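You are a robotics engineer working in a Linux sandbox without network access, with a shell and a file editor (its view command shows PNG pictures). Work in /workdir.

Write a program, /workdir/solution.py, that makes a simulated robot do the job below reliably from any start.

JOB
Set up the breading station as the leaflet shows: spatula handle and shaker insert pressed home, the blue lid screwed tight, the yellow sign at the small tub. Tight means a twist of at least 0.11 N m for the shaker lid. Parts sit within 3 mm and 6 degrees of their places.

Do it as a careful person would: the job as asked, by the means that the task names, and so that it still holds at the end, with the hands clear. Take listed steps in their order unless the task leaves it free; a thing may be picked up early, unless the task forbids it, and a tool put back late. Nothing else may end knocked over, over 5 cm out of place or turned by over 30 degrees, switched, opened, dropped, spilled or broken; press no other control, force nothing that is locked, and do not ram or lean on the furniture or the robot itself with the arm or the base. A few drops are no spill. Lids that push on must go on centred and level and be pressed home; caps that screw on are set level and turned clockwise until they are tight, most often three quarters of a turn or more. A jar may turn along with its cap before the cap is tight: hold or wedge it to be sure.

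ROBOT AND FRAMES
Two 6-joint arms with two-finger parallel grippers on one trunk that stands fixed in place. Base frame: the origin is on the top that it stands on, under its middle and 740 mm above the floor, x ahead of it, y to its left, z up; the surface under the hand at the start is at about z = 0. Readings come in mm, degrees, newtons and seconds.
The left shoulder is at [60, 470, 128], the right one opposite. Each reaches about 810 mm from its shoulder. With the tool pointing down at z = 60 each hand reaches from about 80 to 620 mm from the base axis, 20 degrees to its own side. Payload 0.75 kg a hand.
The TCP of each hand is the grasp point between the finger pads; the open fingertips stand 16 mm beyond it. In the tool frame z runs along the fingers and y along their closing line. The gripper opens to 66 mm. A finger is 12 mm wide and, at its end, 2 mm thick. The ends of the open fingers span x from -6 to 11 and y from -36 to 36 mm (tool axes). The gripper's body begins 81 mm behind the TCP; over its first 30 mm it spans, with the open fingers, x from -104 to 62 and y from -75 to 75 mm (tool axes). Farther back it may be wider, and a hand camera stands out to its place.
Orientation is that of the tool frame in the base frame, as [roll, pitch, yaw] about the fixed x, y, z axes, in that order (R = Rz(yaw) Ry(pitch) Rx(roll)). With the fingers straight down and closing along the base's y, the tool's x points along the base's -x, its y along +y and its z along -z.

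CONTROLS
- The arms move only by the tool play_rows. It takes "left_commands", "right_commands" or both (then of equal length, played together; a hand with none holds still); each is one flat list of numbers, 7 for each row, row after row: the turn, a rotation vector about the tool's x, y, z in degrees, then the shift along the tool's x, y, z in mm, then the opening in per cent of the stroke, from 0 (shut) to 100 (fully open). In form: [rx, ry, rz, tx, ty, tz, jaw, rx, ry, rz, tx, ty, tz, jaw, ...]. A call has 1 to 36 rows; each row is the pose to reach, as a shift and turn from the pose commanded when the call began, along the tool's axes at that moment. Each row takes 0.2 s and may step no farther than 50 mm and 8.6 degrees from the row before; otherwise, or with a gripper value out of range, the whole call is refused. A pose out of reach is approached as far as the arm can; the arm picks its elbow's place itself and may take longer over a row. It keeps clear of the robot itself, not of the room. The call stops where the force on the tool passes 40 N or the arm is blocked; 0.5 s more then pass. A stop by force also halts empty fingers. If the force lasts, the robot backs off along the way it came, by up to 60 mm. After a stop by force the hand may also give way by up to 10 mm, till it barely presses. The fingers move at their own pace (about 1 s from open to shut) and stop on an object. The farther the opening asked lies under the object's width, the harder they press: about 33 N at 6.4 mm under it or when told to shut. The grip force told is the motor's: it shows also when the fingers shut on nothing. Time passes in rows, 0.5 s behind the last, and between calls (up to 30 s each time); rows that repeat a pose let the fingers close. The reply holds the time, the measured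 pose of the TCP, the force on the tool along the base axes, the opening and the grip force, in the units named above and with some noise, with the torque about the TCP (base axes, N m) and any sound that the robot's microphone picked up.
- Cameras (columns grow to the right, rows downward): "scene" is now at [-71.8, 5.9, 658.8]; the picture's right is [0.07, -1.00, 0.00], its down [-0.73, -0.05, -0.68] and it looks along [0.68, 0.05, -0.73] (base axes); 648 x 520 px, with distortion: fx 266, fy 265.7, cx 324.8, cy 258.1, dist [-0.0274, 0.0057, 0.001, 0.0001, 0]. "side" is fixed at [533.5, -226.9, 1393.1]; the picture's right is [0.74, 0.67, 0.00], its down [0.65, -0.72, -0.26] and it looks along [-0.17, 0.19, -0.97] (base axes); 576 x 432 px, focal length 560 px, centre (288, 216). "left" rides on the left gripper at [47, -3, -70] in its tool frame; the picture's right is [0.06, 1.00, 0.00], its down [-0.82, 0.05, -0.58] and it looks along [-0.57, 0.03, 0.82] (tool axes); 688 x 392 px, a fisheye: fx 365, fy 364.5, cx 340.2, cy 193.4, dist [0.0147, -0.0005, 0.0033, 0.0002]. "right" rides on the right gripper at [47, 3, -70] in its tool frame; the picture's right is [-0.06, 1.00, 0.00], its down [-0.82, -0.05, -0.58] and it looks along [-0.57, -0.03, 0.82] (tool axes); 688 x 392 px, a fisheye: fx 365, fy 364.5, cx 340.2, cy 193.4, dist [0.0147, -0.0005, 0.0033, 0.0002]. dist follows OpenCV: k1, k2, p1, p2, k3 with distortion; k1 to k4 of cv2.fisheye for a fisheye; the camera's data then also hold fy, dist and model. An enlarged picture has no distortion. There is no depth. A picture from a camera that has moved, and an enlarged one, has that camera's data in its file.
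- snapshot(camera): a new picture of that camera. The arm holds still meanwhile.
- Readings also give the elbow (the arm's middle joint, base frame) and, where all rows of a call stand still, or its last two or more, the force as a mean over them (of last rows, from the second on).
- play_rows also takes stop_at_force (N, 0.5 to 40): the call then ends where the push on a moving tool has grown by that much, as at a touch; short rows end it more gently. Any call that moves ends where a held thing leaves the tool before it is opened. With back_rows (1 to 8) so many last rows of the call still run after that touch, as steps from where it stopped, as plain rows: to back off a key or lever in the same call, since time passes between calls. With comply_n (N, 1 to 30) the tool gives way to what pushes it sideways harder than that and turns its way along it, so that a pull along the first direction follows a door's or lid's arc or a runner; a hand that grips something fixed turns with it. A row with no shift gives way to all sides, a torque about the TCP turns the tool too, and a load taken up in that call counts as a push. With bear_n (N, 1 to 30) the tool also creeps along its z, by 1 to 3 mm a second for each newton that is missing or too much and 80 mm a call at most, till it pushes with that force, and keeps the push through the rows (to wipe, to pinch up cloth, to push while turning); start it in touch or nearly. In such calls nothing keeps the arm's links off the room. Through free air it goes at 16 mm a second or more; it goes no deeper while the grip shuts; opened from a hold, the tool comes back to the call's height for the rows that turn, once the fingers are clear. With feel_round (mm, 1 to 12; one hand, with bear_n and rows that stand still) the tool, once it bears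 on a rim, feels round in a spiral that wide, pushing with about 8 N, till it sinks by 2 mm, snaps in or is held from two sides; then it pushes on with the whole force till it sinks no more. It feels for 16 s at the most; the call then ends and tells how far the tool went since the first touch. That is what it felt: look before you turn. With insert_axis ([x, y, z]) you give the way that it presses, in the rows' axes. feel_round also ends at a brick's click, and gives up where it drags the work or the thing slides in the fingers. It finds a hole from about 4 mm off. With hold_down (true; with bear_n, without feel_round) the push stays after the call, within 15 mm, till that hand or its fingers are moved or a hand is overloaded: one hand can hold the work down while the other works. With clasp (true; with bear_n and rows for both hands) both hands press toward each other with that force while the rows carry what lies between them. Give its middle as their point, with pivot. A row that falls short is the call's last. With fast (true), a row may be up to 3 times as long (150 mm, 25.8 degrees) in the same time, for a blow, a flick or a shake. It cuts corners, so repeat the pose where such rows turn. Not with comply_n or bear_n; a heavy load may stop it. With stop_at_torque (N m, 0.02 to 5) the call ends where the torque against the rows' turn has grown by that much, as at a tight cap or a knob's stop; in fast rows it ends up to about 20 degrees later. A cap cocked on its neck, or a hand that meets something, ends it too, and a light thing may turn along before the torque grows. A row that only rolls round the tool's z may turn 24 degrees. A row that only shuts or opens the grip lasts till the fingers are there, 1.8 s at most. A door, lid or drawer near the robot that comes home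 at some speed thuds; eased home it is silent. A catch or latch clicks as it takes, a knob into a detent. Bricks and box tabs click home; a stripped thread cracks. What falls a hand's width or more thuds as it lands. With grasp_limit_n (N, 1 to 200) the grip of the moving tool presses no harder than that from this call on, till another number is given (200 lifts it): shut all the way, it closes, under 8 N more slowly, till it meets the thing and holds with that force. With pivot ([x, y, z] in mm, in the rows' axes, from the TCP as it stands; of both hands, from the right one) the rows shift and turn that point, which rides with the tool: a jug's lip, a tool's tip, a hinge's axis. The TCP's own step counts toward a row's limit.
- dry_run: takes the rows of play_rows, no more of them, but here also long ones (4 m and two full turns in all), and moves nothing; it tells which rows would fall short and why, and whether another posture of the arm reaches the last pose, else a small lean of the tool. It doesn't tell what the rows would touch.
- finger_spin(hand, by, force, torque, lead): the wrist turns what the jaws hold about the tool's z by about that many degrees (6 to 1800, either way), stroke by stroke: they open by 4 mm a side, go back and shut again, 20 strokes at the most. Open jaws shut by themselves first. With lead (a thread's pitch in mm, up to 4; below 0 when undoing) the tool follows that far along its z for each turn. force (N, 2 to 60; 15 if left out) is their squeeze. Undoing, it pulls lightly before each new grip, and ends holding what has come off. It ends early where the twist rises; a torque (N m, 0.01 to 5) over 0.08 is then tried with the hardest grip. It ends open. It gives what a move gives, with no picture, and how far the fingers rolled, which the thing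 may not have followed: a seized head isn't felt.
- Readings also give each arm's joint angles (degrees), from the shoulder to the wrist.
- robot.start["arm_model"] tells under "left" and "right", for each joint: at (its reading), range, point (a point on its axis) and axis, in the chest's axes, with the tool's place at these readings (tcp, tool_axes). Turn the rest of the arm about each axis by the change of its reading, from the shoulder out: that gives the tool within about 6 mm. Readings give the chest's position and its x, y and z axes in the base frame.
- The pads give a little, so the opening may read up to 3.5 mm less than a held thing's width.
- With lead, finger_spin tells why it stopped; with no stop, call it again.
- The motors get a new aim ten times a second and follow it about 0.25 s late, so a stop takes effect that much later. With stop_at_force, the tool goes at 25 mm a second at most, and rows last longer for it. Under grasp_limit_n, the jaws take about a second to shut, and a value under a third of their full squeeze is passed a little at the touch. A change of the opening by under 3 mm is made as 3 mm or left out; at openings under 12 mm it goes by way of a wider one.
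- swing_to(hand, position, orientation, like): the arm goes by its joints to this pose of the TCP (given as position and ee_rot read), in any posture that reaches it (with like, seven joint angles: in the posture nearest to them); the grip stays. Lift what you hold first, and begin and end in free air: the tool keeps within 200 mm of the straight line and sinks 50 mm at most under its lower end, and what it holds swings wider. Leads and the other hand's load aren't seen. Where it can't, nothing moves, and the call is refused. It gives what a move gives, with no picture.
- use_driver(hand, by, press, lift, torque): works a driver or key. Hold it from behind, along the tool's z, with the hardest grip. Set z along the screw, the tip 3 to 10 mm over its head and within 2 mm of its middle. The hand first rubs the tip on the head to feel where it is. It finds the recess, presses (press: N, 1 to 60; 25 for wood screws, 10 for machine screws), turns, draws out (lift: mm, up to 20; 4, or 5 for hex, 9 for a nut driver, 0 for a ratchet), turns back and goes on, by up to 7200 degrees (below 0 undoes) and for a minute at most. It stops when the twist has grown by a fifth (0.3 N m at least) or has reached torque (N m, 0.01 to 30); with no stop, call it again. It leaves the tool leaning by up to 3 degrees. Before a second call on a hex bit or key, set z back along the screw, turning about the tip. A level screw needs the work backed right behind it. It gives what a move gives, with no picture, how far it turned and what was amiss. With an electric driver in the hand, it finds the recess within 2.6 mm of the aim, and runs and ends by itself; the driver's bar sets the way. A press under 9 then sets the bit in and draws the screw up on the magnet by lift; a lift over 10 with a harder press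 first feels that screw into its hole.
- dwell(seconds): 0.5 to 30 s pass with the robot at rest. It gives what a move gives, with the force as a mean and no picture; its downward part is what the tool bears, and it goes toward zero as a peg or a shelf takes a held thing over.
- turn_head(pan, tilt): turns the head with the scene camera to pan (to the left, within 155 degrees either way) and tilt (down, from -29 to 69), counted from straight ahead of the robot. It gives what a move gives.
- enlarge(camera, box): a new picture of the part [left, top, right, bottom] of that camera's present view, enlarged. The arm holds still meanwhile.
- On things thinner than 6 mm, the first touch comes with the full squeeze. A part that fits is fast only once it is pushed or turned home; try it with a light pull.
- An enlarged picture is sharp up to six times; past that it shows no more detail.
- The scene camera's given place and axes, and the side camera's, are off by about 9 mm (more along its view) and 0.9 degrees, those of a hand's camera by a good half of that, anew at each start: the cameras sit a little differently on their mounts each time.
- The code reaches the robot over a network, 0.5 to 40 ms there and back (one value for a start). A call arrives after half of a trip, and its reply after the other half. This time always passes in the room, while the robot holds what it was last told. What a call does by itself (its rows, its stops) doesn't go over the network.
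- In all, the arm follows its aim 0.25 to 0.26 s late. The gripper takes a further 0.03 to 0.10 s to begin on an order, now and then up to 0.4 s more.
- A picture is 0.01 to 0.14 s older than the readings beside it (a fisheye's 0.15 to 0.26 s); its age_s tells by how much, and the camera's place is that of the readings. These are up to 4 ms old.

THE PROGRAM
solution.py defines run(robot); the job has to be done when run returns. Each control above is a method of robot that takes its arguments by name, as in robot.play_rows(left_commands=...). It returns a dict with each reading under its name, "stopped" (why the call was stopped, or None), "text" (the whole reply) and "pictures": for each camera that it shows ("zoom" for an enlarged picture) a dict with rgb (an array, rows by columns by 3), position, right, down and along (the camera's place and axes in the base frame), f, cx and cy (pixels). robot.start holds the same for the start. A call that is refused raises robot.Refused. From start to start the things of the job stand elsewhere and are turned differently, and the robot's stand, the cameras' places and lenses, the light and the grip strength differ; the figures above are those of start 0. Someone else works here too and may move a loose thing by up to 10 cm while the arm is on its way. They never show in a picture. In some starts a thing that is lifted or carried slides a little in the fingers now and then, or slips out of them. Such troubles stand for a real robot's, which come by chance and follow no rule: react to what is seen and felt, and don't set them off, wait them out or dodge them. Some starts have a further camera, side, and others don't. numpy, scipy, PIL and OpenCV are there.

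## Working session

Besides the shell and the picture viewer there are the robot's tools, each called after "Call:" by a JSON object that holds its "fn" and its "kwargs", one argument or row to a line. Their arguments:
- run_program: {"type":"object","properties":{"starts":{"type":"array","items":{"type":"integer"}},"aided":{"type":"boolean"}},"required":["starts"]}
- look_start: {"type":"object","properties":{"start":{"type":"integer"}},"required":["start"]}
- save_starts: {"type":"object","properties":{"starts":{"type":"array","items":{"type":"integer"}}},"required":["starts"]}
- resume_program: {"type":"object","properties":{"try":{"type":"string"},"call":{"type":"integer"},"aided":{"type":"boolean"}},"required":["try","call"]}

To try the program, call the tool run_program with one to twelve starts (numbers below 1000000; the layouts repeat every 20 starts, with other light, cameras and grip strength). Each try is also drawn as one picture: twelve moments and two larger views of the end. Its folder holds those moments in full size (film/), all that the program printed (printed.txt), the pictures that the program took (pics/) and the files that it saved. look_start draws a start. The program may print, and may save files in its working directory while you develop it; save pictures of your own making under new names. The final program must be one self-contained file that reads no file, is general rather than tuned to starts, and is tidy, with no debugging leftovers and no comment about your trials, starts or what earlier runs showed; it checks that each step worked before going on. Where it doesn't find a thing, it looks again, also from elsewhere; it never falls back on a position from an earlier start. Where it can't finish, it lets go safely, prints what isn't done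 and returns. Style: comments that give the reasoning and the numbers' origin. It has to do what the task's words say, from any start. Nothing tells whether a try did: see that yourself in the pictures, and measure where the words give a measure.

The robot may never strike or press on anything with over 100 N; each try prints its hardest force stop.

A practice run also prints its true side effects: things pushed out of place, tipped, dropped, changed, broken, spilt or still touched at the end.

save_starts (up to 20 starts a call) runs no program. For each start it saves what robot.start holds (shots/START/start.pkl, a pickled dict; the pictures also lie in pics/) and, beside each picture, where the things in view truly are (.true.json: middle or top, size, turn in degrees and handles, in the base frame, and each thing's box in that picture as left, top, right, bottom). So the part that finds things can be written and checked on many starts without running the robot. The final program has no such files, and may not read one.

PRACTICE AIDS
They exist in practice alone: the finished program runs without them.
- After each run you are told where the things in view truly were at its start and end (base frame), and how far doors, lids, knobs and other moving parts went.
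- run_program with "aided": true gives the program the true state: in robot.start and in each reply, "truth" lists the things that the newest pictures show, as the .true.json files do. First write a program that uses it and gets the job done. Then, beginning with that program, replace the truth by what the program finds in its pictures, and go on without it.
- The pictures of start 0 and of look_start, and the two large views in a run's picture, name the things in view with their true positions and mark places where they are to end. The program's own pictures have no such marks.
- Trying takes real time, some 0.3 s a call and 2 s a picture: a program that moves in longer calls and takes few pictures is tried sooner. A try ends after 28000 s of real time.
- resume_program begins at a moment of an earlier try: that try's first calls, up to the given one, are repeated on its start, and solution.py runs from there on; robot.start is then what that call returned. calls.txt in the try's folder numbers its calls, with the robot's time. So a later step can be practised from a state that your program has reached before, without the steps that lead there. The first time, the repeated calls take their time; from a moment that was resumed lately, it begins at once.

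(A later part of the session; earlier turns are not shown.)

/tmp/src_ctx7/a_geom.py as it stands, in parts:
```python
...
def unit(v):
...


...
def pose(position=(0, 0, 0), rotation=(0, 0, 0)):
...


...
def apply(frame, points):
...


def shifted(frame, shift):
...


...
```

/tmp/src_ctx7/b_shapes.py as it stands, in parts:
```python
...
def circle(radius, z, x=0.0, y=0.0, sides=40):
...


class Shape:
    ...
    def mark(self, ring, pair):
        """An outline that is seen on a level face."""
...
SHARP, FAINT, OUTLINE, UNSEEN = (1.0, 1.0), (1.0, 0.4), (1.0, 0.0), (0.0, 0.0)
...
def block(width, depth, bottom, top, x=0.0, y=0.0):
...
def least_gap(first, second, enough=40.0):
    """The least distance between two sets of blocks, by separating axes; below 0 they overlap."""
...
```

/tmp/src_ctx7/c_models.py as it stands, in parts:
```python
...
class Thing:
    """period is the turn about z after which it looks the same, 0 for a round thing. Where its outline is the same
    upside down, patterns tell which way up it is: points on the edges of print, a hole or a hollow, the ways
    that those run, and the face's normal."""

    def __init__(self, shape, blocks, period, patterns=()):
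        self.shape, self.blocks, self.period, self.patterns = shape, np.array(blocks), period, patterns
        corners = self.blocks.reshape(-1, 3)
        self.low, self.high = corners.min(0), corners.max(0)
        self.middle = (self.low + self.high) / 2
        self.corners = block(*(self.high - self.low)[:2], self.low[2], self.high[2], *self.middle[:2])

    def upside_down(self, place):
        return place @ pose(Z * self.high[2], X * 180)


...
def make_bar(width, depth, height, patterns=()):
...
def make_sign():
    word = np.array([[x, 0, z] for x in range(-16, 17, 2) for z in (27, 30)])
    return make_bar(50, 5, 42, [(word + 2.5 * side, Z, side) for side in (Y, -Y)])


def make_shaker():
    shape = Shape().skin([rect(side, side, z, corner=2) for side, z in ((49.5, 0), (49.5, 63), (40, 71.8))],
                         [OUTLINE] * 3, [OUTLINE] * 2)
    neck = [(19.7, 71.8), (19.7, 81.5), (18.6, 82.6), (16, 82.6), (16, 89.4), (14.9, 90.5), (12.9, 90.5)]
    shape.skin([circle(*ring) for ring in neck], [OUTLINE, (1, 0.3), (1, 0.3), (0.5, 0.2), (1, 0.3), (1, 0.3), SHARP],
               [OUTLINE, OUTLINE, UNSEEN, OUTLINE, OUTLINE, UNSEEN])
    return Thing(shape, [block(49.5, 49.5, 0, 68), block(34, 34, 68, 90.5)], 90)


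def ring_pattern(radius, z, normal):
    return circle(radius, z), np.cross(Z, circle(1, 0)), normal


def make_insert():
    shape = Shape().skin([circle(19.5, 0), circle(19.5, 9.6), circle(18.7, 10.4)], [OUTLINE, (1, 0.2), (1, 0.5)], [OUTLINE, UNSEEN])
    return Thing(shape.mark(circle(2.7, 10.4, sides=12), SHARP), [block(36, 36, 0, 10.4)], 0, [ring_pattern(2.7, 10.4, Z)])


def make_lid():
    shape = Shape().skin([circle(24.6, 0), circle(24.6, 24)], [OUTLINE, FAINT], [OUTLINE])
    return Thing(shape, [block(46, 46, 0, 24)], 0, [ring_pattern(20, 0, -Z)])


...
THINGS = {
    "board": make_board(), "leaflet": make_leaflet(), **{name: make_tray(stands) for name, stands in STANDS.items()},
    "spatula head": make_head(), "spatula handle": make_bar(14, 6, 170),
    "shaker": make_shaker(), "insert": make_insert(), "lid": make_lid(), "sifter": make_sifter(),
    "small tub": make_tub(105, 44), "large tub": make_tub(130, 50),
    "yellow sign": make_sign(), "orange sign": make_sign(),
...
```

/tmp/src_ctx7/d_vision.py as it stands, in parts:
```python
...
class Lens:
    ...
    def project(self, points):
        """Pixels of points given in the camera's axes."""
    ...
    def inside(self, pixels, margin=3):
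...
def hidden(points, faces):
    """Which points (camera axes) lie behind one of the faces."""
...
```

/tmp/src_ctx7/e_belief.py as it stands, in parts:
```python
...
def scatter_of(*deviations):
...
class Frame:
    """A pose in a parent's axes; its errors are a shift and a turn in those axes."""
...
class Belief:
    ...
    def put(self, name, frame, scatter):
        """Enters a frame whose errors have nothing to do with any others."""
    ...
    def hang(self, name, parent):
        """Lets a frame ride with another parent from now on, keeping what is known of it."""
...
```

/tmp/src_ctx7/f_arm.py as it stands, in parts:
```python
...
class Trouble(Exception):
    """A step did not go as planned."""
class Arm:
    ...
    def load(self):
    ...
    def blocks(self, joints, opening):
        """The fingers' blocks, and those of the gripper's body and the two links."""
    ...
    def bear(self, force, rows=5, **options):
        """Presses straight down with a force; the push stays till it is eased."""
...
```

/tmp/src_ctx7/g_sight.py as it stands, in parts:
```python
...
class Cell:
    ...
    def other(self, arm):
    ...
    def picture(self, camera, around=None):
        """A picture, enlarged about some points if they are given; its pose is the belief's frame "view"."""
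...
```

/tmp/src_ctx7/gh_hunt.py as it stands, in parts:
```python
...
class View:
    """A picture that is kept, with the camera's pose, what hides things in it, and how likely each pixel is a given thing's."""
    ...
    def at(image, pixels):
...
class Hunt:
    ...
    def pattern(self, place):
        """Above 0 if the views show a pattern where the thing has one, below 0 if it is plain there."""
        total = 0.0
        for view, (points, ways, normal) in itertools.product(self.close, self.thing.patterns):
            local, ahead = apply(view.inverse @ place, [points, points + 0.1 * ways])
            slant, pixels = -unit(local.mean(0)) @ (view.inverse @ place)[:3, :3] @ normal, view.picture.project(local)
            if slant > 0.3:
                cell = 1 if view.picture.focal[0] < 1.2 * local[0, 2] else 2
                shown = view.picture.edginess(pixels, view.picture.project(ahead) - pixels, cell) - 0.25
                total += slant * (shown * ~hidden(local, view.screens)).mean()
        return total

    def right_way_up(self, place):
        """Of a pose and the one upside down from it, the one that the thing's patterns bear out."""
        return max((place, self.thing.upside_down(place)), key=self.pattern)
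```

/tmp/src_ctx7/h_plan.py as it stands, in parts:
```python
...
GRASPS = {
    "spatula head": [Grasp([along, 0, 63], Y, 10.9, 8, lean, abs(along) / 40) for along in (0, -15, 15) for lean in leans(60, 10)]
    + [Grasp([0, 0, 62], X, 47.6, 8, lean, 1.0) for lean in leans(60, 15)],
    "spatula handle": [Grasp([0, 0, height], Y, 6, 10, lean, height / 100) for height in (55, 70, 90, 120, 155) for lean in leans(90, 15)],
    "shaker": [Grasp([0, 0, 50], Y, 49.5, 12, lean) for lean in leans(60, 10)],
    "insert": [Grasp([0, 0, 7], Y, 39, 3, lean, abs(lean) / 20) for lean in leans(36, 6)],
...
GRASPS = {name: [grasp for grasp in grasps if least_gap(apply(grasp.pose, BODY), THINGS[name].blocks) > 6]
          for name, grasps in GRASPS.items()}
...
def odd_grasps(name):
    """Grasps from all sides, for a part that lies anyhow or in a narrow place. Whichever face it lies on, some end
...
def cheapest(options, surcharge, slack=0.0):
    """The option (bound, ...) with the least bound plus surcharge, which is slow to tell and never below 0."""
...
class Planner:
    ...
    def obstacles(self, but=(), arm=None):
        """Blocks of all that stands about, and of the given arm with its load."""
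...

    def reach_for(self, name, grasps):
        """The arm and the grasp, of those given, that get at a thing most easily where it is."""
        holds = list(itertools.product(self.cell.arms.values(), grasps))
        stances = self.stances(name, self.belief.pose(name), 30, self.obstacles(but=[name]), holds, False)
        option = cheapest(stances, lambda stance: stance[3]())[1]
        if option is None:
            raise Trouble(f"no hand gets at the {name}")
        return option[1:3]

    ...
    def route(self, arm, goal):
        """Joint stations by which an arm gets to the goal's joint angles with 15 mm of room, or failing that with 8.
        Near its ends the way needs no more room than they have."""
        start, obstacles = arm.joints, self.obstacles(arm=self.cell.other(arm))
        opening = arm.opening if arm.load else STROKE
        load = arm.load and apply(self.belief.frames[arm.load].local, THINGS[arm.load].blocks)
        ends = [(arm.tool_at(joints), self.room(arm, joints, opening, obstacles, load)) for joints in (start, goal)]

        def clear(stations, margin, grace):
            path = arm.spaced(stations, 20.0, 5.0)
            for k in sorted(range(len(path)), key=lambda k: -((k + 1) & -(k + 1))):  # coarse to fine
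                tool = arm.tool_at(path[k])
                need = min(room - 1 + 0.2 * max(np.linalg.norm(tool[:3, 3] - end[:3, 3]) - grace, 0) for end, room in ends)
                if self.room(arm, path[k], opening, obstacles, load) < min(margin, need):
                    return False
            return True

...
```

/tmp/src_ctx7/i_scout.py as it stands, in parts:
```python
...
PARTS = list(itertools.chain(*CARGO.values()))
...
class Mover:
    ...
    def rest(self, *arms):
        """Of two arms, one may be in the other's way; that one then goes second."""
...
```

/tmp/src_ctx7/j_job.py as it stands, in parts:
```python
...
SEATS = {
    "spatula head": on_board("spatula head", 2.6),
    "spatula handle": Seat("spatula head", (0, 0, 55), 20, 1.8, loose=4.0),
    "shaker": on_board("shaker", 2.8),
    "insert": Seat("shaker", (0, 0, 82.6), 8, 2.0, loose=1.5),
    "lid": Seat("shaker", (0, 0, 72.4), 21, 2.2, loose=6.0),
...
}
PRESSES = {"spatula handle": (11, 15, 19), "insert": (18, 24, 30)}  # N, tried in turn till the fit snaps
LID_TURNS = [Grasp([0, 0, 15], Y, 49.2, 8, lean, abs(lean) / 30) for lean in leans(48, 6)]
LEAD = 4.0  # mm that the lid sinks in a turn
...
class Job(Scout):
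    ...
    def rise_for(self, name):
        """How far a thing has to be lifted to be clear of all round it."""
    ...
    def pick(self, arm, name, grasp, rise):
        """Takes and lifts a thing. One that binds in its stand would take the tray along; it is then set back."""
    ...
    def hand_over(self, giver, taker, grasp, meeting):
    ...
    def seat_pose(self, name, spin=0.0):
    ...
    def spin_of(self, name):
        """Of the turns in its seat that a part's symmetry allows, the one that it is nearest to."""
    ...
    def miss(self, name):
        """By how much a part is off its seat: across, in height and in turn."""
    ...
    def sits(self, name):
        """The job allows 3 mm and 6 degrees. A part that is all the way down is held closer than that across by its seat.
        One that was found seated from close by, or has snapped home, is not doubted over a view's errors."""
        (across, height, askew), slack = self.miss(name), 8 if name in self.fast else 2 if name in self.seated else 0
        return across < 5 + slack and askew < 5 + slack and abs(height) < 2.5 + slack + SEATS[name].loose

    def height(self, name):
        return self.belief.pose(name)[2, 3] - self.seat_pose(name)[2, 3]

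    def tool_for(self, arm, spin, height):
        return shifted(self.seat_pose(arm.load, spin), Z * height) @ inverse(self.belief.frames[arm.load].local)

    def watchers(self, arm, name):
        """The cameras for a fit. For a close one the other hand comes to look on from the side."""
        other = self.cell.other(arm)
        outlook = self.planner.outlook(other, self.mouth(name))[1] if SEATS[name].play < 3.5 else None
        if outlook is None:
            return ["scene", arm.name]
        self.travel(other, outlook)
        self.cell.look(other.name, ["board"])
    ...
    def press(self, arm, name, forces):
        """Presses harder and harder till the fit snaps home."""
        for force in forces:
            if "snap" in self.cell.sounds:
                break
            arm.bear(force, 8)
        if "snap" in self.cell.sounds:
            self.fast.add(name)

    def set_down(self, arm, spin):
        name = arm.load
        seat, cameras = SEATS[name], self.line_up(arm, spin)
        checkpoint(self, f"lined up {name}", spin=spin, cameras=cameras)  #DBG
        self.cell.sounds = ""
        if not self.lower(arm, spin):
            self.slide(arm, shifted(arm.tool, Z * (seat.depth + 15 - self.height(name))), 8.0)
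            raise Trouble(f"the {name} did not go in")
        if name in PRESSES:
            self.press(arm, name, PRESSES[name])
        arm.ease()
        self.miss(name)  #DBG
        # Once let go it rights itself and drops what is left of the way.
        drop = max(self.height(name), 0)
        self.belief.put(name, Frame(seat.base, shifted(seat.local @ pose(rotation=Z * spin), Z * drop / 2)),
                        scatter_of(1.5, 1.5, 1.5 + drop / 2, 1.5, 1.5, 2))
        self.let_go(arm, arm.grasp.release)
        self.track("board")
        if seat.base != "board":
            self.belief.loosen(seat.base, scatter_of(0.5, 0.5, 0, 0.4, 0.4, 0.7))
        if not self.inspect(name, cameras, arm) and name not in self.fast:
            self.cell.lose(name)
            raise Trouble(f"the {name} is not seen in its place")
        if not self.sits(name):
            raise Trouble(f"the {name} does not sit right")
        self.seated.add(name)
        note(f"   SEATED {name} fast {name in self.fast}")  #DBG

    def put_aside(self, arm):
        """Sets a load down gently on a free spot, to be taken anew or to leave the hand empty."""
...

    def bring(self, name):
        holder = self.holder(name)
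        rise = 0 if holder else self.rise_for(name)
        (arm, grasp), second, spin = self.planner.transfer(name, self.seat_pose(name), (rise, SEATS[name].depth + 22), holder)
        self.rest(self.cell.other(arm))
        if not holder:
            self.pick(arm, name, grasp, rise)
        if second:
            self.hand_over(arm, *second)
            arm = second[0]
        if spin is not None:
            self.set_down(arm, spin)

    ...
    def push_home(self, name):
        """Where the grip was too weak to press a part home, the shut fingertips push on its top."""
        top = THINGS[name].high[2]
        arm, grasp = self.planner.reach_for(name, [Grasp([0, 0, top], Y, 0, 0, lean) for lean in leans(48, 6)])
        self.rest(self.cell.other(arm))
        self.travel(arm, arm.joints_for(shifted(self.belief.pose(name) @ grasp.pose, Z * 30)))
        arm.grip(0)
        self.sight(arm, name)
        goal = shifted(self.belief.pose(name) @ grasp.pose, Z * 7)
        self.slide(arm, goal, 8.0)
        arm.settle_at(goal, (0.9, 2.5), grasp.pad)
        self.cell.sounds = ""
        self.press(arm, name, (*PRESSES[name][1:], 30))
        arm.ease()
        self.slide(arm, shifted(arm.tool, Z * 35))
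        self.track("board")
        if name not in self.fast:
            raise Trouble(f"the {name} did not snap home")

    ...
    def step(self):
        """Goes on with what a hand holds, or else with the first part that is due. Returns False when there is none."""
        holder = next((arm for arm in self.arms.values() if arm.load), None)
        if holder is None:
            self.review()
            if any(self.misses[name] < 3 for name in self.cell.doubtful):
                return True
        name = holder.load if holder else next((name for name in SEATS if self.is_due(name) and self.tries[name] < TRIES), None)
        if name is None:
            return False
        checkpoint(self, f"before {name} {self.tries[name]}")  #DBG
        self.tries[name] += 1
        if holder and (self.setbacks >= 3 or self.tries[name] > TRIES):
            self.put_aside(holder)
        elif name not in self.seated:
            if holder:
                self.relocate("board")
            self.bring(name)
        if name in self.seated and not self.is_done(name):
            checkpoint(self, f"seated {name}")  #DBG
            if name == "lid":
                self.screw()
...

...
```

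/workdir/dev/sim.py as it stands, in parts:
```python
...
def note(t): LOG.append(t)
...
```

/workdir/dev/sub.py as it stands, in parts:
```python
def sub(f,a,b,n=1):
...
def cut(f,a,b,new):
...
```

```bash
cd /workdir && cat > /tmp/p1.py <<'EOF'
exec(open('/workdir/dev/sub.py').read())
f='src/j_job.py'
sub(f,'''PRESSES = {"spatula handle": (11, 15, 19), "insert": (18, 24, 30)}  # N, tried in turn till the fit snaps
''','''# N, tried in turn till the fit snaps. With the joints' friction, more than 30 would run into the robot's own stop at 40.
PRESSES, PUSHES = {"spatula handle": (11, 15, 19), "insert": (18, 23, 27)}, (19, 24, 27, 30)
''')
sub(f,'''        """The job allows 3 mm and 6 degrees. A part that is all the way down is held closer than that across by its seat.
        One that was found seated from close by, or has snapped home, is not doubted over a view's errors."""
        (across, height, askew), slack = self.miss(name), 8 if name in self.fast else 2 if name in self.seated else 0
        return across < 5 + slack and askew < 5 + slack and abs(height) < 2.5 + slack + SEATS[name].loose
''','''        """The job allows 3 mm and 6 degrees. A part that is all the way down is held closer than that across by its seat.
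        One that was found seated from close by, or has snapped home, is not doubted over a view's errors."""
        (across, height, askew), slack = self.miss(name), 8 if name in self.fast else 2 if name in self.seated else 0
        return across < 5 + slack and askew < 5 + slack and -13 < height < 2.5 + slack + SEATS[name].loose

    def assume_in_seat(self, name, drop):
        """Once let go a part rights itself and drops some or all of what is left of its way."""
        seat = SEATS[name]
        place = shifted(seat.local @ pose(rotation=Z * self.spin_of(name)), Z * drop / 2)
        self.belief.put(name, Frame(seat.base, place), scatter_of(1.5, 1.5, 1 + drop / 3, 1.5, 1.5, 2))

    def mark_seated(self, name):
        """Nothing sinks below its seat. A view that has it there has taken the rim of the seat for the part's own."""
        self.belief.hang(name, SEATS[name].base)
        if self.height(name) < -3:
            self.assume_in_seat(name, 0.0)
        self.seated.add(name)
''')
sub(f,'''        for force in forces:
            if "snap" in self.cell.sounds:
                break
            arm.bear(force, 8)
''','''        for force in forces:
            if "snap" in self.cell.sounds or arm.bear(force, 8):
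                break
''')
sub(f,'''        # Once let go it rights itself and drops what is left of the way.
        drop = max(self.height(name), 0)
        self.belief.put(name, Frame(seat.base, shifted(seat.local @ pose(rotation=Z * spin), Z * drop / 2)),
                        scatter_of(1.5, 1.5, 1.5 + drop / 2, 1.5, 1.5, 2))
''','''        self.assume_in_seat(name, max(self.height(name), 0))
''')
sub(f,'''        self.seated.add(name)
        note(f"   SEATED {name} fast {name in self.fast}")''','''        self.mark_seated(name)
        note(f"   SEATED {name} fast {name in self.fast}")''')
sub(f,'''                self.seated.add(name)
                self.belief.hang(name, seat.base)
''','''                self.mark_seated(name)
''')
sub(f,'''            self.hand_over(arm, *second)
            arm = second[0]
''','''            self.hand_over(arm, *second)
            self.rest(arm)
            arm = second[0]
''')
sub(f,'''(*PRESSES[name][1:], 30))''','''PUSHES)''')
f='src/h_plan.py'
sub(f,'''        def clear(stations, margin, grace):''','''        if ends[1][1] < -6:
            raise Trouble(f"there is no room where the {arm.name} hand is to go")

        def clear(stations, margin, grace):''')
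sub(f,'''for joints in (start, goal)]

        if ends''','''for joints in (start, goal)]
        if ends''')
EOF
python3 /tmp/p1.py; grep -n "route .* ends" runs/019_start*/log.txt runs/021_start*/log.txt | awk '{print $NF}' | sort -n | uniq -c | head -12; sed -n 140,300p src/d_vision.py
```

```text
      1 -66
      1 -61
      1 -47
      1 -34
      1 -30
      1 -22
      1 -21
      1 -8
      2 -3
      1 4
      3 6
     13 8
    def __init__(self, picture, shape, place, screens, count=260, margin=3):
        self.picture = picture
        ends = apply(place, shape.edges)
        facing = np.einsum("ijk,ik->ij", shape.normals @ place[:3, :3].T, unit(ends.mean(1))) < 0
        trust = np.where(facing.all(1), shape.trust[:, 1], shape.trust[:, 0]) * facing.any(1)
        # Candidates lie evenly along the edges, about a millimetre apart; they are thinned out in the picture.
        length = np.linalg.norm(ends[:, 1] - ends[:, 0], axis=1) * (trust > 0)
        run = np.cumsum(length)
        marks = (np.arange(1200) + 0.5) * run[-1] / 1200
        edge = np.minimum(np.searchsorted(run, marks), len(run) - 1)
        share = 1 - (run[edge] - marks) / np.maximum(length[edge], 1e-9)
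        way = shape.edges[edge, 1] - shape.edges[edge, 0]
        self.points, self.ways, self.trust = shape.edges[edge, 0] + way * share[:, None], unit(way), trust[edge]
        self.outward = unit(shape.normals[edge].sum(1))
        local = apply(place, self.points)
        pixels = picture.project(local)
        extent = np.linalg.norm(picture.project(apply(place, self.points + self.ways * 0.1)) - pixels, axis=1) * run[-1] / 120
        extent *= picture.inside(pixels, margin) & (local[:, 2] > 15)
        self.keep(self.spread(extent, 2 * count))
        if len(self.points):
            faces = screens if shape.milky else np.concatenate([apply(place, shape.faces), screens])
            self.keep(np.flatnonzero(~hidden(apply(place, self.points), faces)))
        self.keep(self.spread(np.full(len(self.points), 3.0), count))

    @staticmethod
    def spread(extent, count):
        """Indices of at most count points, at least 3 pixels apart."""
        run = np.cumsum(extent)
        if not len(run) or run[-1] < 3:
            return np.zeros(0, int)
        return np.unique(np.searchsorted(run, np.arange(1.5, run[-1], max(3.0, run[-1] / count))))

    def keep(self, index):
        for name in ("points", "ways", "trust", "outward"):
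            setattr(self, name, getattr(self, name)[index])

    def lay(self, place):
        """Pixels, their normals, and how far each moves along its normal per mm and degree of the shape."""
        local = apply(place, self.points)
        pixels = self.picture.project(local)
        slope = np.stack([self.picture.project(local + axis * 0.01) - pixels for axis in np.eye(3)], -1) * 100
        way = unit(np.einsum("ijk,ik->ij", slope, self.ways @ place[:3, :3].T))
        normals = way[:, ::-1] * [1, -1]
        pull = np.einsum("ij,ijk->ik", normals, slope)
        return pixels, normals, np.c_[pull, np.radians(np.cross(local - place[:3, 3], pull))]

    def weigh(self, place, covariance):
        """Points that alone fix some way of moving, like those on a slot's short ends, count for more."""
        moves = self.lay(place)[2] @ root_of(covariance)
        leverage = np.einsum("ij,ji->i", moves, np.linalg.solve((moves.T * self.trust) @ moves / len(moves) + np.eye(6), moves.T))
        self.worth = self.trust * np.clip((leverage + 0.01) / (np.median(leverage) + 0.01), 0.5, 5.0) ** 0.8
        self.worth /= self.worth.sum()

    def scores(self, place, steps, cell):
        """How well the outline lies on the picture's edges after each of many steps."""
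        both = (np.r_[self.points, self.points + self.ways] @ place[:3, :3].T).astype(np.float32)
        count, out = len(self.points), []
        for part in np.array_split(steps, len(steps) // 400 + 1):
            turns = Rotation.from_rotvec(part[:, 3:], degrees=True).as_matrix().astype(np.float32)
            pixels = self.picture.project(both @ turns.transpose(0, 2, 1) + (place[:3, 3] + part[:, None, :3]).astype(np.float32))
            out.append(self.picture.edginess(pixels[:, :count], pixels[:, count:] - pixels[:, :count], cell) @ self.worth)
        return np.concatenate(out)

    def slid_scores(self, place, shifts, cell, every=1):
        """The same for shifts alone, which is quicker, and from every so many points."""
        local = apply(place, self.points[::every])
        ways = self.picture.project(local + self.ways[::every] @ place[:3, :3].T) - self.picture.project(local)
        pixels = self.picture.project(local.astype(np.float32) + shifts[:, None].astype(np.float32))
        return self.picture.edginess(pixels, ways, cell) @ self.trust[::every] / self.trust[::every].sum()


def root_of(covariance):
    values, vectors = np.linalg.eigh(covariance)
    return vectors * np.sqrt(np.maximum(values, 1e-10))


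def search(picture, shape, place, covariance, screens, keep, effort=6000):
    """Steps from the expected pose at which the shape may lie, best first.
    The ways in which the pose is uncertain are tried from coarse to fine."""
    outline = Outline(picture, shape, place, screens, count=160, margin=-20)
    if len(outline.points) < 12:
        return []
    outline.weigh(place, covariance)
    root = root_of(covariance)
    moves = outline.lay(place)[2] @ root
    _, spread, axes = np.linalg.svd(moves / np.sqrt(len(moves)), full_matrices=False)
    spread = np.maximum(spread, 1e-3)  # pixels per standard deviation
    if spread[0] < 1.2:
        return [np.zeros(6)]
    root = root @ axes.T
    cell = 1
    while cell < 16 and np.prod(np.maximum(5 * spread / cell, 1)) > effort:
        cell *= 2
    random = np.random.default_rng(0)
    count = int(np.clip(1.5 * np.prod(np.maximum(5 * spread / cell, 1)), 150, 5 * effort))
    tries = random.uniform(-1, 1, (count, 6)) * np.where(spread > cell / 4, 3.0, 0.0)
    tries[0] = 0

    def best(tries, cell, number):
        score = outline.scores(place, tries @ root.T, cell) - 0.004 * (tries ** 2).sum(1)
        order, chosen = np.argsort(-score)[:600], []
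        while len(order) and len(chosen) < number:
            chosen.append(order[0])
            order = order[np.linalg.norm((tries[order] - tries[order[0]]) * spread, axis=1) > cell + 0.5]
        return tries[chosen], score[chosen]

    tries, score = best(tries, cell, 30)
    for cell in [c for c in (16, 8, 4, 2, 1) if c <= cell] + [1]:
        jitter = random.normal(size=(len(tries), 50, 6)) * np.minimum(0.6 * cell / spread, 0.8)
        jitter[:, 0] = 0
        tries, score = best((tries[:, None] + jitter).reshape(-1, 6), cell, 10 + cell)
    return [root @ t for t, s in zip(tries[:keep], score[:keep]) if s > score[0] - 0.12]


class Match:
    """A shape drawn onto a picture's edges from a first guess (Gauss-Newton, held by the prior)."""

    def __init__(self, picture, shape, place, covariance, screens, step):
        prior = np.linalg.inv(covariance + 1e-8 * np.eye(6))
        self.step, self.quality, self.merit, self.count = step, 0.0, -1.0, 0
        for reaches in ((4.0, 3.0), (2.5, 2.0, 2.0)):
            outline = Outline(picture, shape, moved(place, self.step), screens)
            if len(outline.points) < 12:
                return
            for reach in reaches:
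                pixels, normals, moves = outline.lay(moved(place, self.step))
                offsets, likeness = picture.nearest_edges(pixels, normals, reach)
                # An edge is good to 0.4 pixel, the shapes to 0.15 mm; neighbours err alike, so all count as 40 at most.
                scatter = np.hypot(0.4, 0.15 * np.linalg.norm(moves[:, :3], axis=1))
                # The shape may be 0.35 mm thicker or thinner along each axis, which must not pass for distance or turn.
                swell = 0.35 * (moves[:, :3] @ moved(place, self.step)[:3, :3]) * outline.outward
                left = offsets
                for _ in range(4):
                    agree = 1 / (1 + (left / np.maximum(scatter, reach / 3)) ** 2) ** 2
                    weight = outline.trust * likeness * agree / scatter ** 2 * min(0.4, 40 / len(moves))
                    swelling = np.linalg.solve((swell.T * weight) @ swell + np.eye(3), swell.T * weight)
                    weighed = moves.T * weight - (moves.T * weight) @ swell @ swelling
                    self.information, pull = weighed @ moves, weighed @ offsets
                    change = np.linalg.solve(self.information + prior, pull - prior @ self.step)
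                    left = offsets - moves @ change
                    left = left - swell @ (swelling @ left)
                self.evidence = pull + self.information @ self.step
                self.step = self.step + change
        self.outline, self.offsets, self.weight = outline, left, weight
        fits = likeness * np.exp(-0.5 * (self.offsets / (scatter + 0.5)) ** 2)
        self.count = len(moves)
        outline.weigh(place, covariance)
        self.quality = float(fits @ outline.worth)
        self.surprise = float(self.step @ prior @ self.step)
        self.merit = self.quality - 0.004 * self.surprise


def match(picture, shape, place, covariance, screens, keep=4):
    """The best match of a shape near its expected pose, or None if too little of it is in view."""
    found = [Match(picture, shape, place, covariance, screens, step)
             for step in search(picture, shape, place, covariance, screens, keep)]
    best = max(found, key=lambda m: m.merit, default=None)
    return best if best is not None and best.merit > -1 else None
```

```bash
cd /workdir && grep -n -B6 "route .* ends [-0-9]* -[0-9]" runs/019_start*/log.txt runs/021_start*/log.txt | grep -v "lag\|picture\|nudge" | cut -c1-190 | head -50
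```

```text
runs/021_start0/log.txt-1145- 621.0 144.4       settle left [-0.8 -0.8  0.6] turn [ 0.   0.1 -0.3]
runs/021_start0/log.txt-1146- 622.4 144.4          #369 play_rows l 2  F[-4.6, 7.8, 3.0] T[0.09, -0.03, 0.01] w37.6  
runs/021_start0/log.txt-1147- 622.4 144.4    gripped insert: 37.6
runs/021_start0/log.txt-1148- 623.7 144.5          #370 play_rows r 2  F[2.2, 1.6, -3.1] T[0.05, -0.1, -0.13] w61.4  
runs/021_start0/log.txt-1149- 625.1 144.5          #371 play_rows r 4  F[7.9, 5.6, -2.2] T[0.02, -0.14, -0.1] w61.4  
runs/021_start0/log.txt:1151: 625.1 145.1       route left via 1 margin 15; ends 31 -8
--
runs/021_start0/log.txt-2583-1505.9 340.5       settle left [-0.2  0.4 -0.1] turn [ 0.  -0.2  0.2]
runs/021_start0/log.txt-2584-1507.2 340.5          #858 play_rows l 2  F[3.0, 1.6, 4.7] T[0.01, 0.14, -0.15] w2.2  stops so far: 2, the hardest at 42 N
runs/021_start0/log.txt-2585-1507.2 340.5    gripped large tub: 2.2
runs/021_start0/log.txt-2586-1508.2 340.5          #859 play_rows l 2  F[0.2, 1.7, -7.9] T[-0.05, -0.04, -0.06] w2.2  stops so far: 2, the hardest at 42 N
runs/021_start0/log.txt-2588-1508.2 340.5    lifted large tub, short by 1.2
runs/021_start0/log.txt:2589:1508.2 342.9       route left via 3 margin 15; ends 19 -3
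--
runs/021_start0/log.txt-3264-1971.4 485.9       settle left [0.2 0.2 1.2] turn [ 0.  -0.   0.2]
runs/021_start0/log.txt-3265-1972.7 485.9          #1095 play_rows l 2  F[-4.0, 5.6, -0.3] T[-0.03, 0.0, -0.09] w2.2  stops so far: 3, the hardest at 42 N
runs/021_start0/log.txt-3266-1972.7 485.9    gripped large tub: 2.2
runs/021_start0/log.txt-3267-1975.0 486.0          #1096 play_rows l 8  F[-1.1, 0.3, -7.3] T[0.0, -0.02, 0.1] w2.2  stops so far: 3, the hardest at 42 N
runs/021_start0/log.txt-3269-1975.0 486.0    lifted large tub, short by 3.1
runs/021_start0/log.txt:3270:1975.0 486.5       route left via 1 margin 15; ends 10 -3
--
runs/021_start0/log.txt-3820-2472.7 693.2       settle right [-1.2 -0.4  0.2] turn [-0.2  0.1  0.4]
runs/021_start0/log.txt-3821-2474.0 693.2          #1292 play_rows r 2  F[3.6, 11.8, -1.4] T[-0.13, 0.08, -0.06] w2.2  stops so far: 3, the hardest at 42 N
runs/021_start0/log.txt-3822-2474.0 693.2    gripped large tub: 2.2
runs/021_start0/log.txt-3823-2475.4 693.3          #1293 play_rows r 4  F[-0.8, -0.8, -6.8] T[0.18, -0.11, -0.07] w2.2  stops so far: 3, the hardest at 42 N
runs/021_start0/log.txt-3825-2475.4 693.3    lifted large tub, short by 2.6
runs/021_start0/log.txt:3826:2475.4 694.2       route right via 3 margin 15; ends 14 -22
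--
runs/021_start0/log.txt-4037-2597.6 736.7       settle left [-0.8 -0.1  0.1] turn [ 0.1  0.2 -0.4]
runs/021_start0/log.txt-4038-2599.0 736.7          #1364 play_rows l 2  F[-5.2, 4.5, 0.0] T[-0.02, 0.08, 0.15] w20.4  stops so far: 3, the hardest at 42 N
runs/021_start0/log.txt-4039-2599.0 736.7    gripped sifter: 20.4
runs/021_start0/log.txt-4040-2600.3 736.7          #1365 play_rows r 2  F[-1.0, -3.0, 0.6] T[0.07, -0.01, 0.02] w30.8  stops so far: 3, the hardest at 42 N
runs/021_start0/log.txt-4041-2601.7 736.8          #1366 play_rows r 4  F[8.1, 10.8, -0.8] T[0.08, 0.13, -0.17] w30.8  stops so far: 3, the hardest at 42 N
runs/021_start0/log.txt:4043:2601.7 736.9       route left via 0 margin 15; ends 18 -47
runs/021_start0/log.txt-4044-2604.7 737.0          #1367 play_rows l 9  F[8.3, -8.3, 4.2] T[-0.03, 0.13, -0.15] w20.4 stopped in row 9 (left hand): the force on the tool passed its limit at 
runs/021_start0/log.txt:4046:2604.7 737.1       route left via 0 margin 15; ends -23 -34
--
runs/021_start0/log.txt-5043-3352.1 982.0       settle right [-0.2 -0.4 -0.3] turn [-0.  -0.2  0.1]
runs/021_start0/log.txt-5044-3353.4 982.0          #1712 play_rows r 2  F[-5.5, -5.1, 1.3] T[0.07, 0.17, 0.04] w11.2  stops so far: 4, the hardest at 42 N
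runs/021_start0/log.txt-5045-3353.4 982.0    gripped spatula head: 11.2
runs/021_start0/log.txt-5046-3354.6 982.0          #1713 play_rows l 2  F[-3.8, 5.1, -0.1] T[-0.01, -0.09, 0.12] w66.0  stops so far: 4, the hardest at 42 N
runs/021_start0/log.txt-5047-3355.9 982.0          #1714 play_rows l 4  F[8.2, -10.7, -2.4] T[0.0, 0.11, 0.17] w66.0  stops so far: 4, the hardest at 42 N
runs/021_start0/log.txt:5049:3355.9 982.2       route right via 0 margin 15; ends 11 -66
runs/021_start0/log.txt-5050-3360.7 982.3          #1715 play_rows r 20  F[-8.3, -20.3, -0.6] T[0.59, 0.5, 0.39] w11.2  stops so far: 4, the hardest at 42 N
runs/021_start0/log.txt-5052-3362.0 982.3          #1716 play_rows r 8 {'stop_at_force': 0.5} F[0.4, 0.7, -0.7] T[0.02, -0.11, -0.08] w11.2 stopped in row 4 (right hand): the force on the to
runs/021_start0/log.txt:5053:3362.0 982.4       route right via 0 margin 15; ends -22 -61
--
runs/021_start13/log.txt-1921- 934.7 230.7       settle right [-0.4 -0.8 -0.6] turn [-0.1 -0.2  0.1]
runs/021_start13/log.txt-1922- 936.5 230.7          #552 play_rows r 2  F[-2.3, -2.8, 3.1] T[-0.05, 0.18, 0.16] w47.4  
runs/021_start13/log.txt-1923- 936.5 230.7    gripped lid: 47.4
```

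```bash
cd /workdir && cat > /tmp/p2.py <<'EOF'
exec(open('/workdir/dev/sub.py').read())
f='src/j_job.py'
sub(f,'''    def bring(self, name):
        holder = self.holder(name)
        rise = 0 if holder else self.rise_for(name)
''','''    def in_the_way(self, name):
        """A loose part that has come to lie on a thing or on its seat, or None."""
        places = [(self.seat_pose(name), 0)] + [(self.belief.pose(name), 12)] * (self.holder(name) is None)
        way = np.concatenate([apply(place, THINGS[name].blocks) + Z * rise for place, first in places for rise in range(first, 50, 6)])
        loose = [other for other in PARTS if other not in (name, *self.seated, *self.cell.doubtful)]
        return next((other for other in loose if least_gap(self.belief.blocks([other]), way) < -1), None)

    def move_away(self, name):
        arm, grasp = self.planner.reach_for(name, GRASPS[name] + odd_grasps(name), True)
        self.rest(self.cell.other(arm))
        self.pick(arm, name, grasp, self.rise_for(name))
        self.put_aside(arm)

    def bring(self, name):
        holder = self.holder(name)
        rise = 0 if holder else self.rise_for(name)
''')
sub(f,'''        elif name not in self.seated:
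            if holder:
''','''        elif name not in self.seated and self.in_the_way(name):
            self.put_aside(holder) if holder else self.move_away(self.in_the_way(name))
        elif name not in self.seated:
            if holder:
''')
f='src/h_plan.py'
sub(f,'''    def reach_for(self, name, grasps):''','''    def reach_for(self, name, grasps, picking=False):''')
sub(f,'''self.obstacles(but=[name]), holds, False)
        option = cheapest(stances, lambda stance: stance[3]())[1]
        if option is None:
            raise Trouble(f"no hand gets at the {name}")
''','''self.obstacles(but=[name]), holds, picking)
        option = cheapest(stances, lambda stance: stance[3]())[1]
        if option is None:
            raise Trouble(f"no hand gets at the {name}")
        self.tried.append((name, option[1], self.belief.pose(name) @ option[2].pose))
''')
EOF
python3 /tmp/p2.py; sleep 420; python3 -c "
import pickle
for h in (0,1): print(len({o[0] for o in pickle.load(open(f'/tmp/false{h}.pkl','rb'))}))"; cat /tmp/f0.txt /tmp/f1.txt
```

```text
18
19
```

```bash
cd /workdir && ls /tmp/w/h_*lid* /tmp/w/h_*insert* && grep -h "lid\|insert" /tmp/h1.txt | cut -c1-130 && python3 dev/mos.py 2 0.9 /tmp/w/h_*lid* /tmp/w/h_*insert* && ls m0.png
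```

```text
/tmp/w/h_0_insert.png
/tmp/w/h_0_lid.png
/tmp/w/h_12_insert.png
/tmp/w/h_12_lid.png
/tmp/w/h_13_insert.png
/tmp/w/h_13_lid.png
/tmp/w/h_17_insert.png
/tmp/w/h_17_lid.png
/tmp/w/h_18_lid.png
/tmp/w/h_1_insert.png
/tmp/w/h_1_lid.png
/tmp/w/h_3_lid.png
/tmp/w/h_9_insert.png
/tmp/w/h_9_lid.png
OK  0 insert           v2 spot 0/7/11 q 0.92 k2 off [ 1  0 -1] tilt 1/0 pat 0.77 0.00 7s
OK  1 insert           v1 spot 0/23/11 q 0.82 k1 off [ 1 -1 -1] tilt 1/0 pat 0.65 0.00 5s
BAD 12 insert          v2 spot 1/15/11 q 0.29 k3 off [ 34 -17  14] tilt 121/27 pat 0.00 -0.40 7s
OK  13 insert          v2 spot 0/7/11 q 0.81 k3 off [ 0  0 -1] tilt 15/16 pat 0.47 0.00 6s
OK  17 insert          v2 spot 0/4/11 q 0.84 k1 off [ 0  0 -1] tilt 1/0 pat 0.92 0.00 7s
OK  9 insert           v2 spot 0/1/11 q 0.89 k1 off [ 0  0 -1] tilt 13/13 pat 0.77 0.00 7s
OK  0 lid              v2 spot 0/12/12 q 0.72 k0 off [ 0  0 -1] tilt 1/0 pat 0.00 -0.00 6s
OK  1 lid              v2 spot 0/2/12 q 0.90 k1 off [ 1 -1  0] tilt 0/0 pat 0.00 -0.11 7s
OK  12 lid             v1 spot 0/16/12 q 0.92 k0 off [ 0  0 -1] tilt 2/0 pat 0.00 -0.12 6s
OK  13 lid             v2 spot 0/2/12 q 0.80 k0 off [ 1  0 -1] tilt 1/0 pat 0.00 -0.19 8s
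OK  17 lid             v1 spot 0/5/45 q 0.88 k0 off [-1 -1 -1] tilt 1/0 pat 0.00 -0.17 6s
OK  18 lid             v2 spot 0/9/12 q 0.87 k0 off [ 1 -1 -1] tilt 1/0 pat 0.00 -0.22 7s
OK  3 lid              v2 spot 0/3/12 q 0.78 k1 off [-1  1  1] tilt 158/159 pat 0.99 0.00 7s
OK  9 lid              v1 spot 0/6/12 q 0.89 k0 off [0 0 0] tilt 1/0 pat 0.00 -0.13 6s
m0.png
```

View /workdir/m0.png

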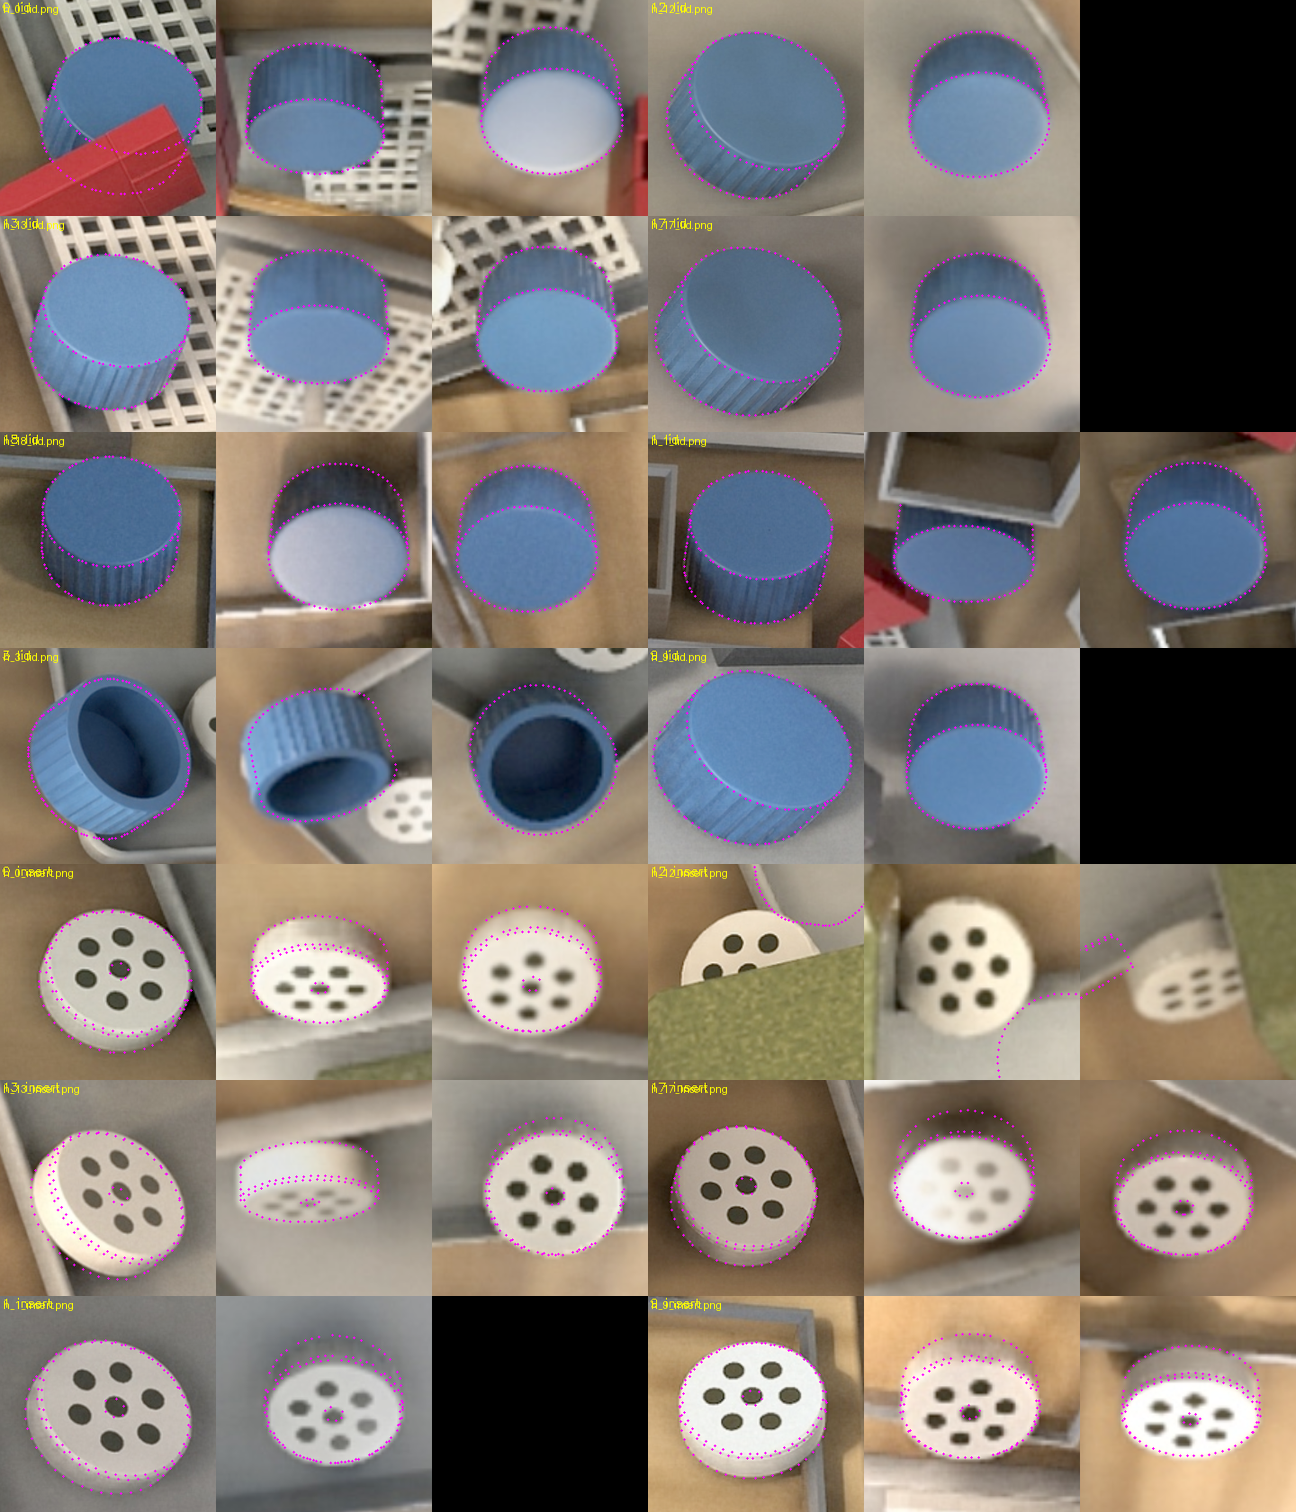

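```bash
cd /workdir && python3 dev/mos.py 2 0.8 /tmp/w/h_{0,1,3,9}_yellow* /tmp/w/h_{0,1,12,13}_orange* 2>&1 | tail -1; grep -h "sign" /tmp/h1.txt /tmp/h2.txt | cut -c1-130
```

```text
FileNotFoundError: [Errno 2] No such file or directory: '/tmp/w/h_3_yellow*'
OK  0 orange sign      v2 spot 0/15/15 q 0.79 k4 off [1 0 1] tilt 90/90 pat 0.12 -0.07 9s
OK  1 orange sign      v1 spot 0/4/45 q 0.80 k1 off [1 0 1] tilt 13/14 pat 0.13 -0.08 6s
OK  12 orange sign     v1 spot 0/3/45 q 0.89 k2 off [1 0 0] tilt 1/0 pat 0.03 -0.20 6s
OK  13 orange sign     v2 spot 0/21/15 q 0.85 k1 off [ 1  0 -1] tilt 79/80 pat -0.00 -0.45 9s
OK  17 orange sign     v1 spot 0/5/15 q 0.70 k2 off [ 0  0 -1] tilt 91/90 pat 0.21 -0.28 8s
OK  18 orange sign     v2 spot 0/8/15 q 0.86 k1 off [ 0  0 -1] tilt 90/90 pat 0.17 -0.28 9s
OK  9 orange sign      v2 spot 0/2/15 q 0.82 k1 off [ 2  1 -1] tilt 90/90 pat 0.10 -0.35 11s
OK  0 yellow sign      v1 spot 0/5/45 q 0.90 k1 off [1 0 0] tilt 2/0 pat 0.07 -0.13 5s
OK  1 yellow sign      v2 spot 0/13/15 q 0.88 k1 off [ 1  1 -1] tilt 5/5 pat 0.04 -0.09 8s
OK  12 yellow sign     v1 spot 0/5/15 q 0.87 k1 off [1 0 0] tilt 25/25 pat 0.02 -0.06 6s
OK  13 yellow sign     v2 spot 0/3/45 q 0.81 k3 off [ 1  0 -1] tilt 17/17 pat 0.14 -0.15 8s
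OK  17 yellow sign     v1 spot 0/4/15 q 0.83 k0 off [-1 -1  1] tilt 91/90 pat 0.29 -0.10 6s
OK  18 yellow sign     v1 spot 0/5/15 q 0.81 k1 off [0 0 0] tilt 0/0 pat 0.04 -0.10 7s
OK  9 yellow sign      v2 spot 0/16/15 q 0.89 k1 off [0 0 0] tilt 0/0 pat 0.08 -0.14 8s
```

```bash
cd /workdir && python3 dev/mos.py 2 0.8 /tmp/w/h_{0,1,9,17}_yellow* /tmp/w/h_{0,1,12,13}_orange* && ls -la m0.png
```

```text
-rw-r--r-- 1 agent agent 893889 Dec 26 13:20 m0.png
```

View /workdir/m0.png

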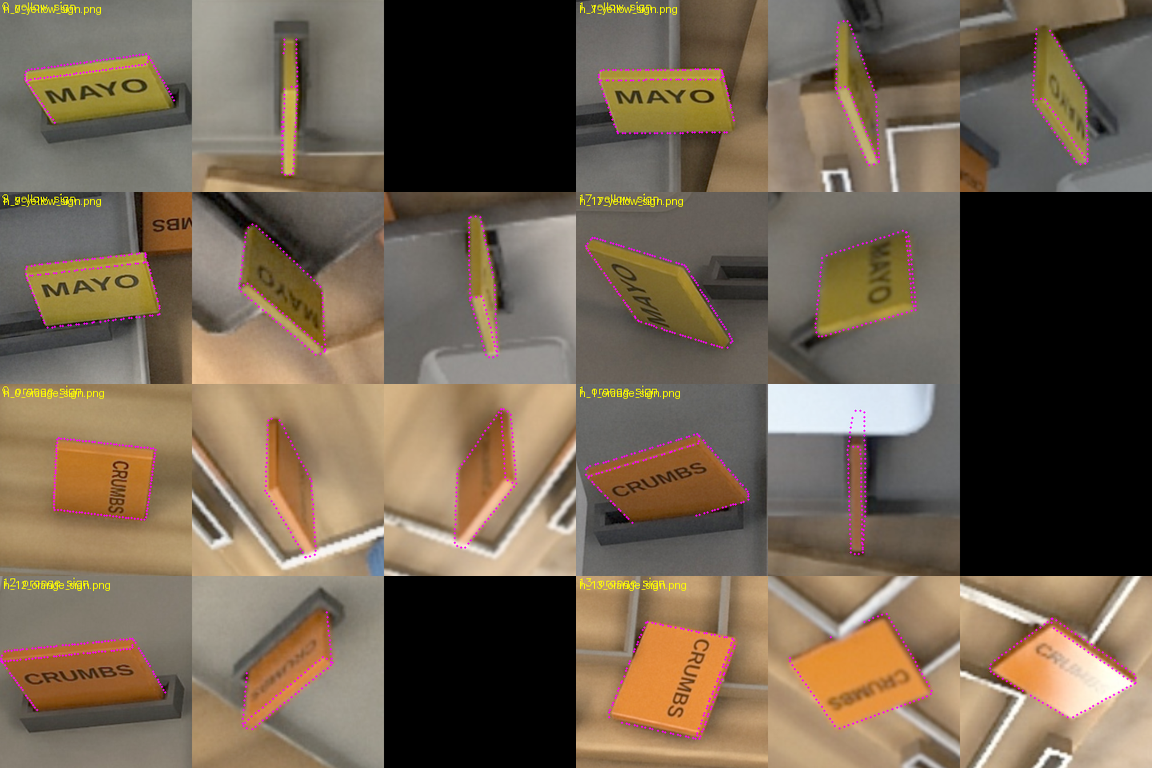

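```bash
cd /workdir && cat > /tmp/p3.py <<'EOF'
exec(open('/workdir/dev/sub.py').read())
f='src/c_models.py'
sub(f,'''    upside down, patterns tell which way up it is: points on the edges of print, a hole or a hollow, the ways
    that those run, and the face's normal."""''','''    upside down, patterns tell which way up it is: dark points in print, a hole or a hollow, as many light ones
    beside them, and the face's normal."""''')
cut(f,'''    word = np.array([[x, 0, z]''','''def make_shaker''','''    word, blank = (np.array([[x, 0, z] for x in range(-16, 17, 2) for z in heights]) for heights in ((27, 30), (21, 37)))
    return make_bar(50, 5, 42, [(word + 2.5 * side, blank + 2.5 * side, side) for side in (Y, -Y)])


''')
cut(f,'def ring_pattern','def make_insert','')
sub(f,'[ring_pattern(2.7, 10.4, Z)]','[(circle(1, 10.4), circle(5.5, 10.4), Z)]')
sub(f,'[ring_pattern(20, 0, -Z)]','[(circle(14, 0), circle(22.3, 0), -Z)]')
sub(f,'''    return Thing(shape.mark(circle(2.7, 10.4, sides=12), SHARP), [block(36, 36, 0, 10.4)], 0, [(circle''','''    shape.mark(circle(2.7, 10.4, sides=12), SHARP)
    return Thing(shape, [block(36, 36, 0, 10.4)], 0, [(circle''')
f='src/gh_hunt.py'
cut(f,'''        total = 0.0
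        for view, (points, ways, normal)''','''    def right_way_up''','''        total = 0.0
        for view, (dark, light, normal) in itertools.product(self.close, self.thing.patterns):
            local = apply(view.inverse @ place, [dark, light])
            slant, pixels = -unit(local[0].mean(0)) @ (view.inverse @ place)[:3, :3] @ normal, view.picture.project(local)
            if slant > 0.3:
                seen = ~hidden(local[0], view.screens) & ~hidden(local[1], view.screens) & view.picture.inside(pixels).all(0)
                dark, light = View.at(view.picture.colour[..., 0], pixels)
                total += slant * ((light - dark - 0.13) * seen).mean()  # shading alone makes less than 0.13
        return total

''')
EOF
python3 /tmp/p3.py; grep -n "def circle" -A6 src/b_shapes.py; sleep 300; python3 -c "
import pickle
for h in (0,1): print(len({o[0] for o in pickle.load(open(f'/tmp/false{h}.pkl','rb'))}))"; cat /tmp/f0.txt /tmp/f1.txt; pgrep -f false_test
```

```text
16:def circle(radius, z, x=0.0, y=0.0, sides=40):
17-    angle = np.arange(sides) * 2 * np.pi / sides
18-    return np.c_[x + radius * np.cos(angle), y + radius * np.sin(angle), np.full(sides, z)]
19-
20-
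21-class Shape:
22-    """Skins stretched over outlines. Each edge knows its two faces' normals and two weights: how far
36
35
7468
```

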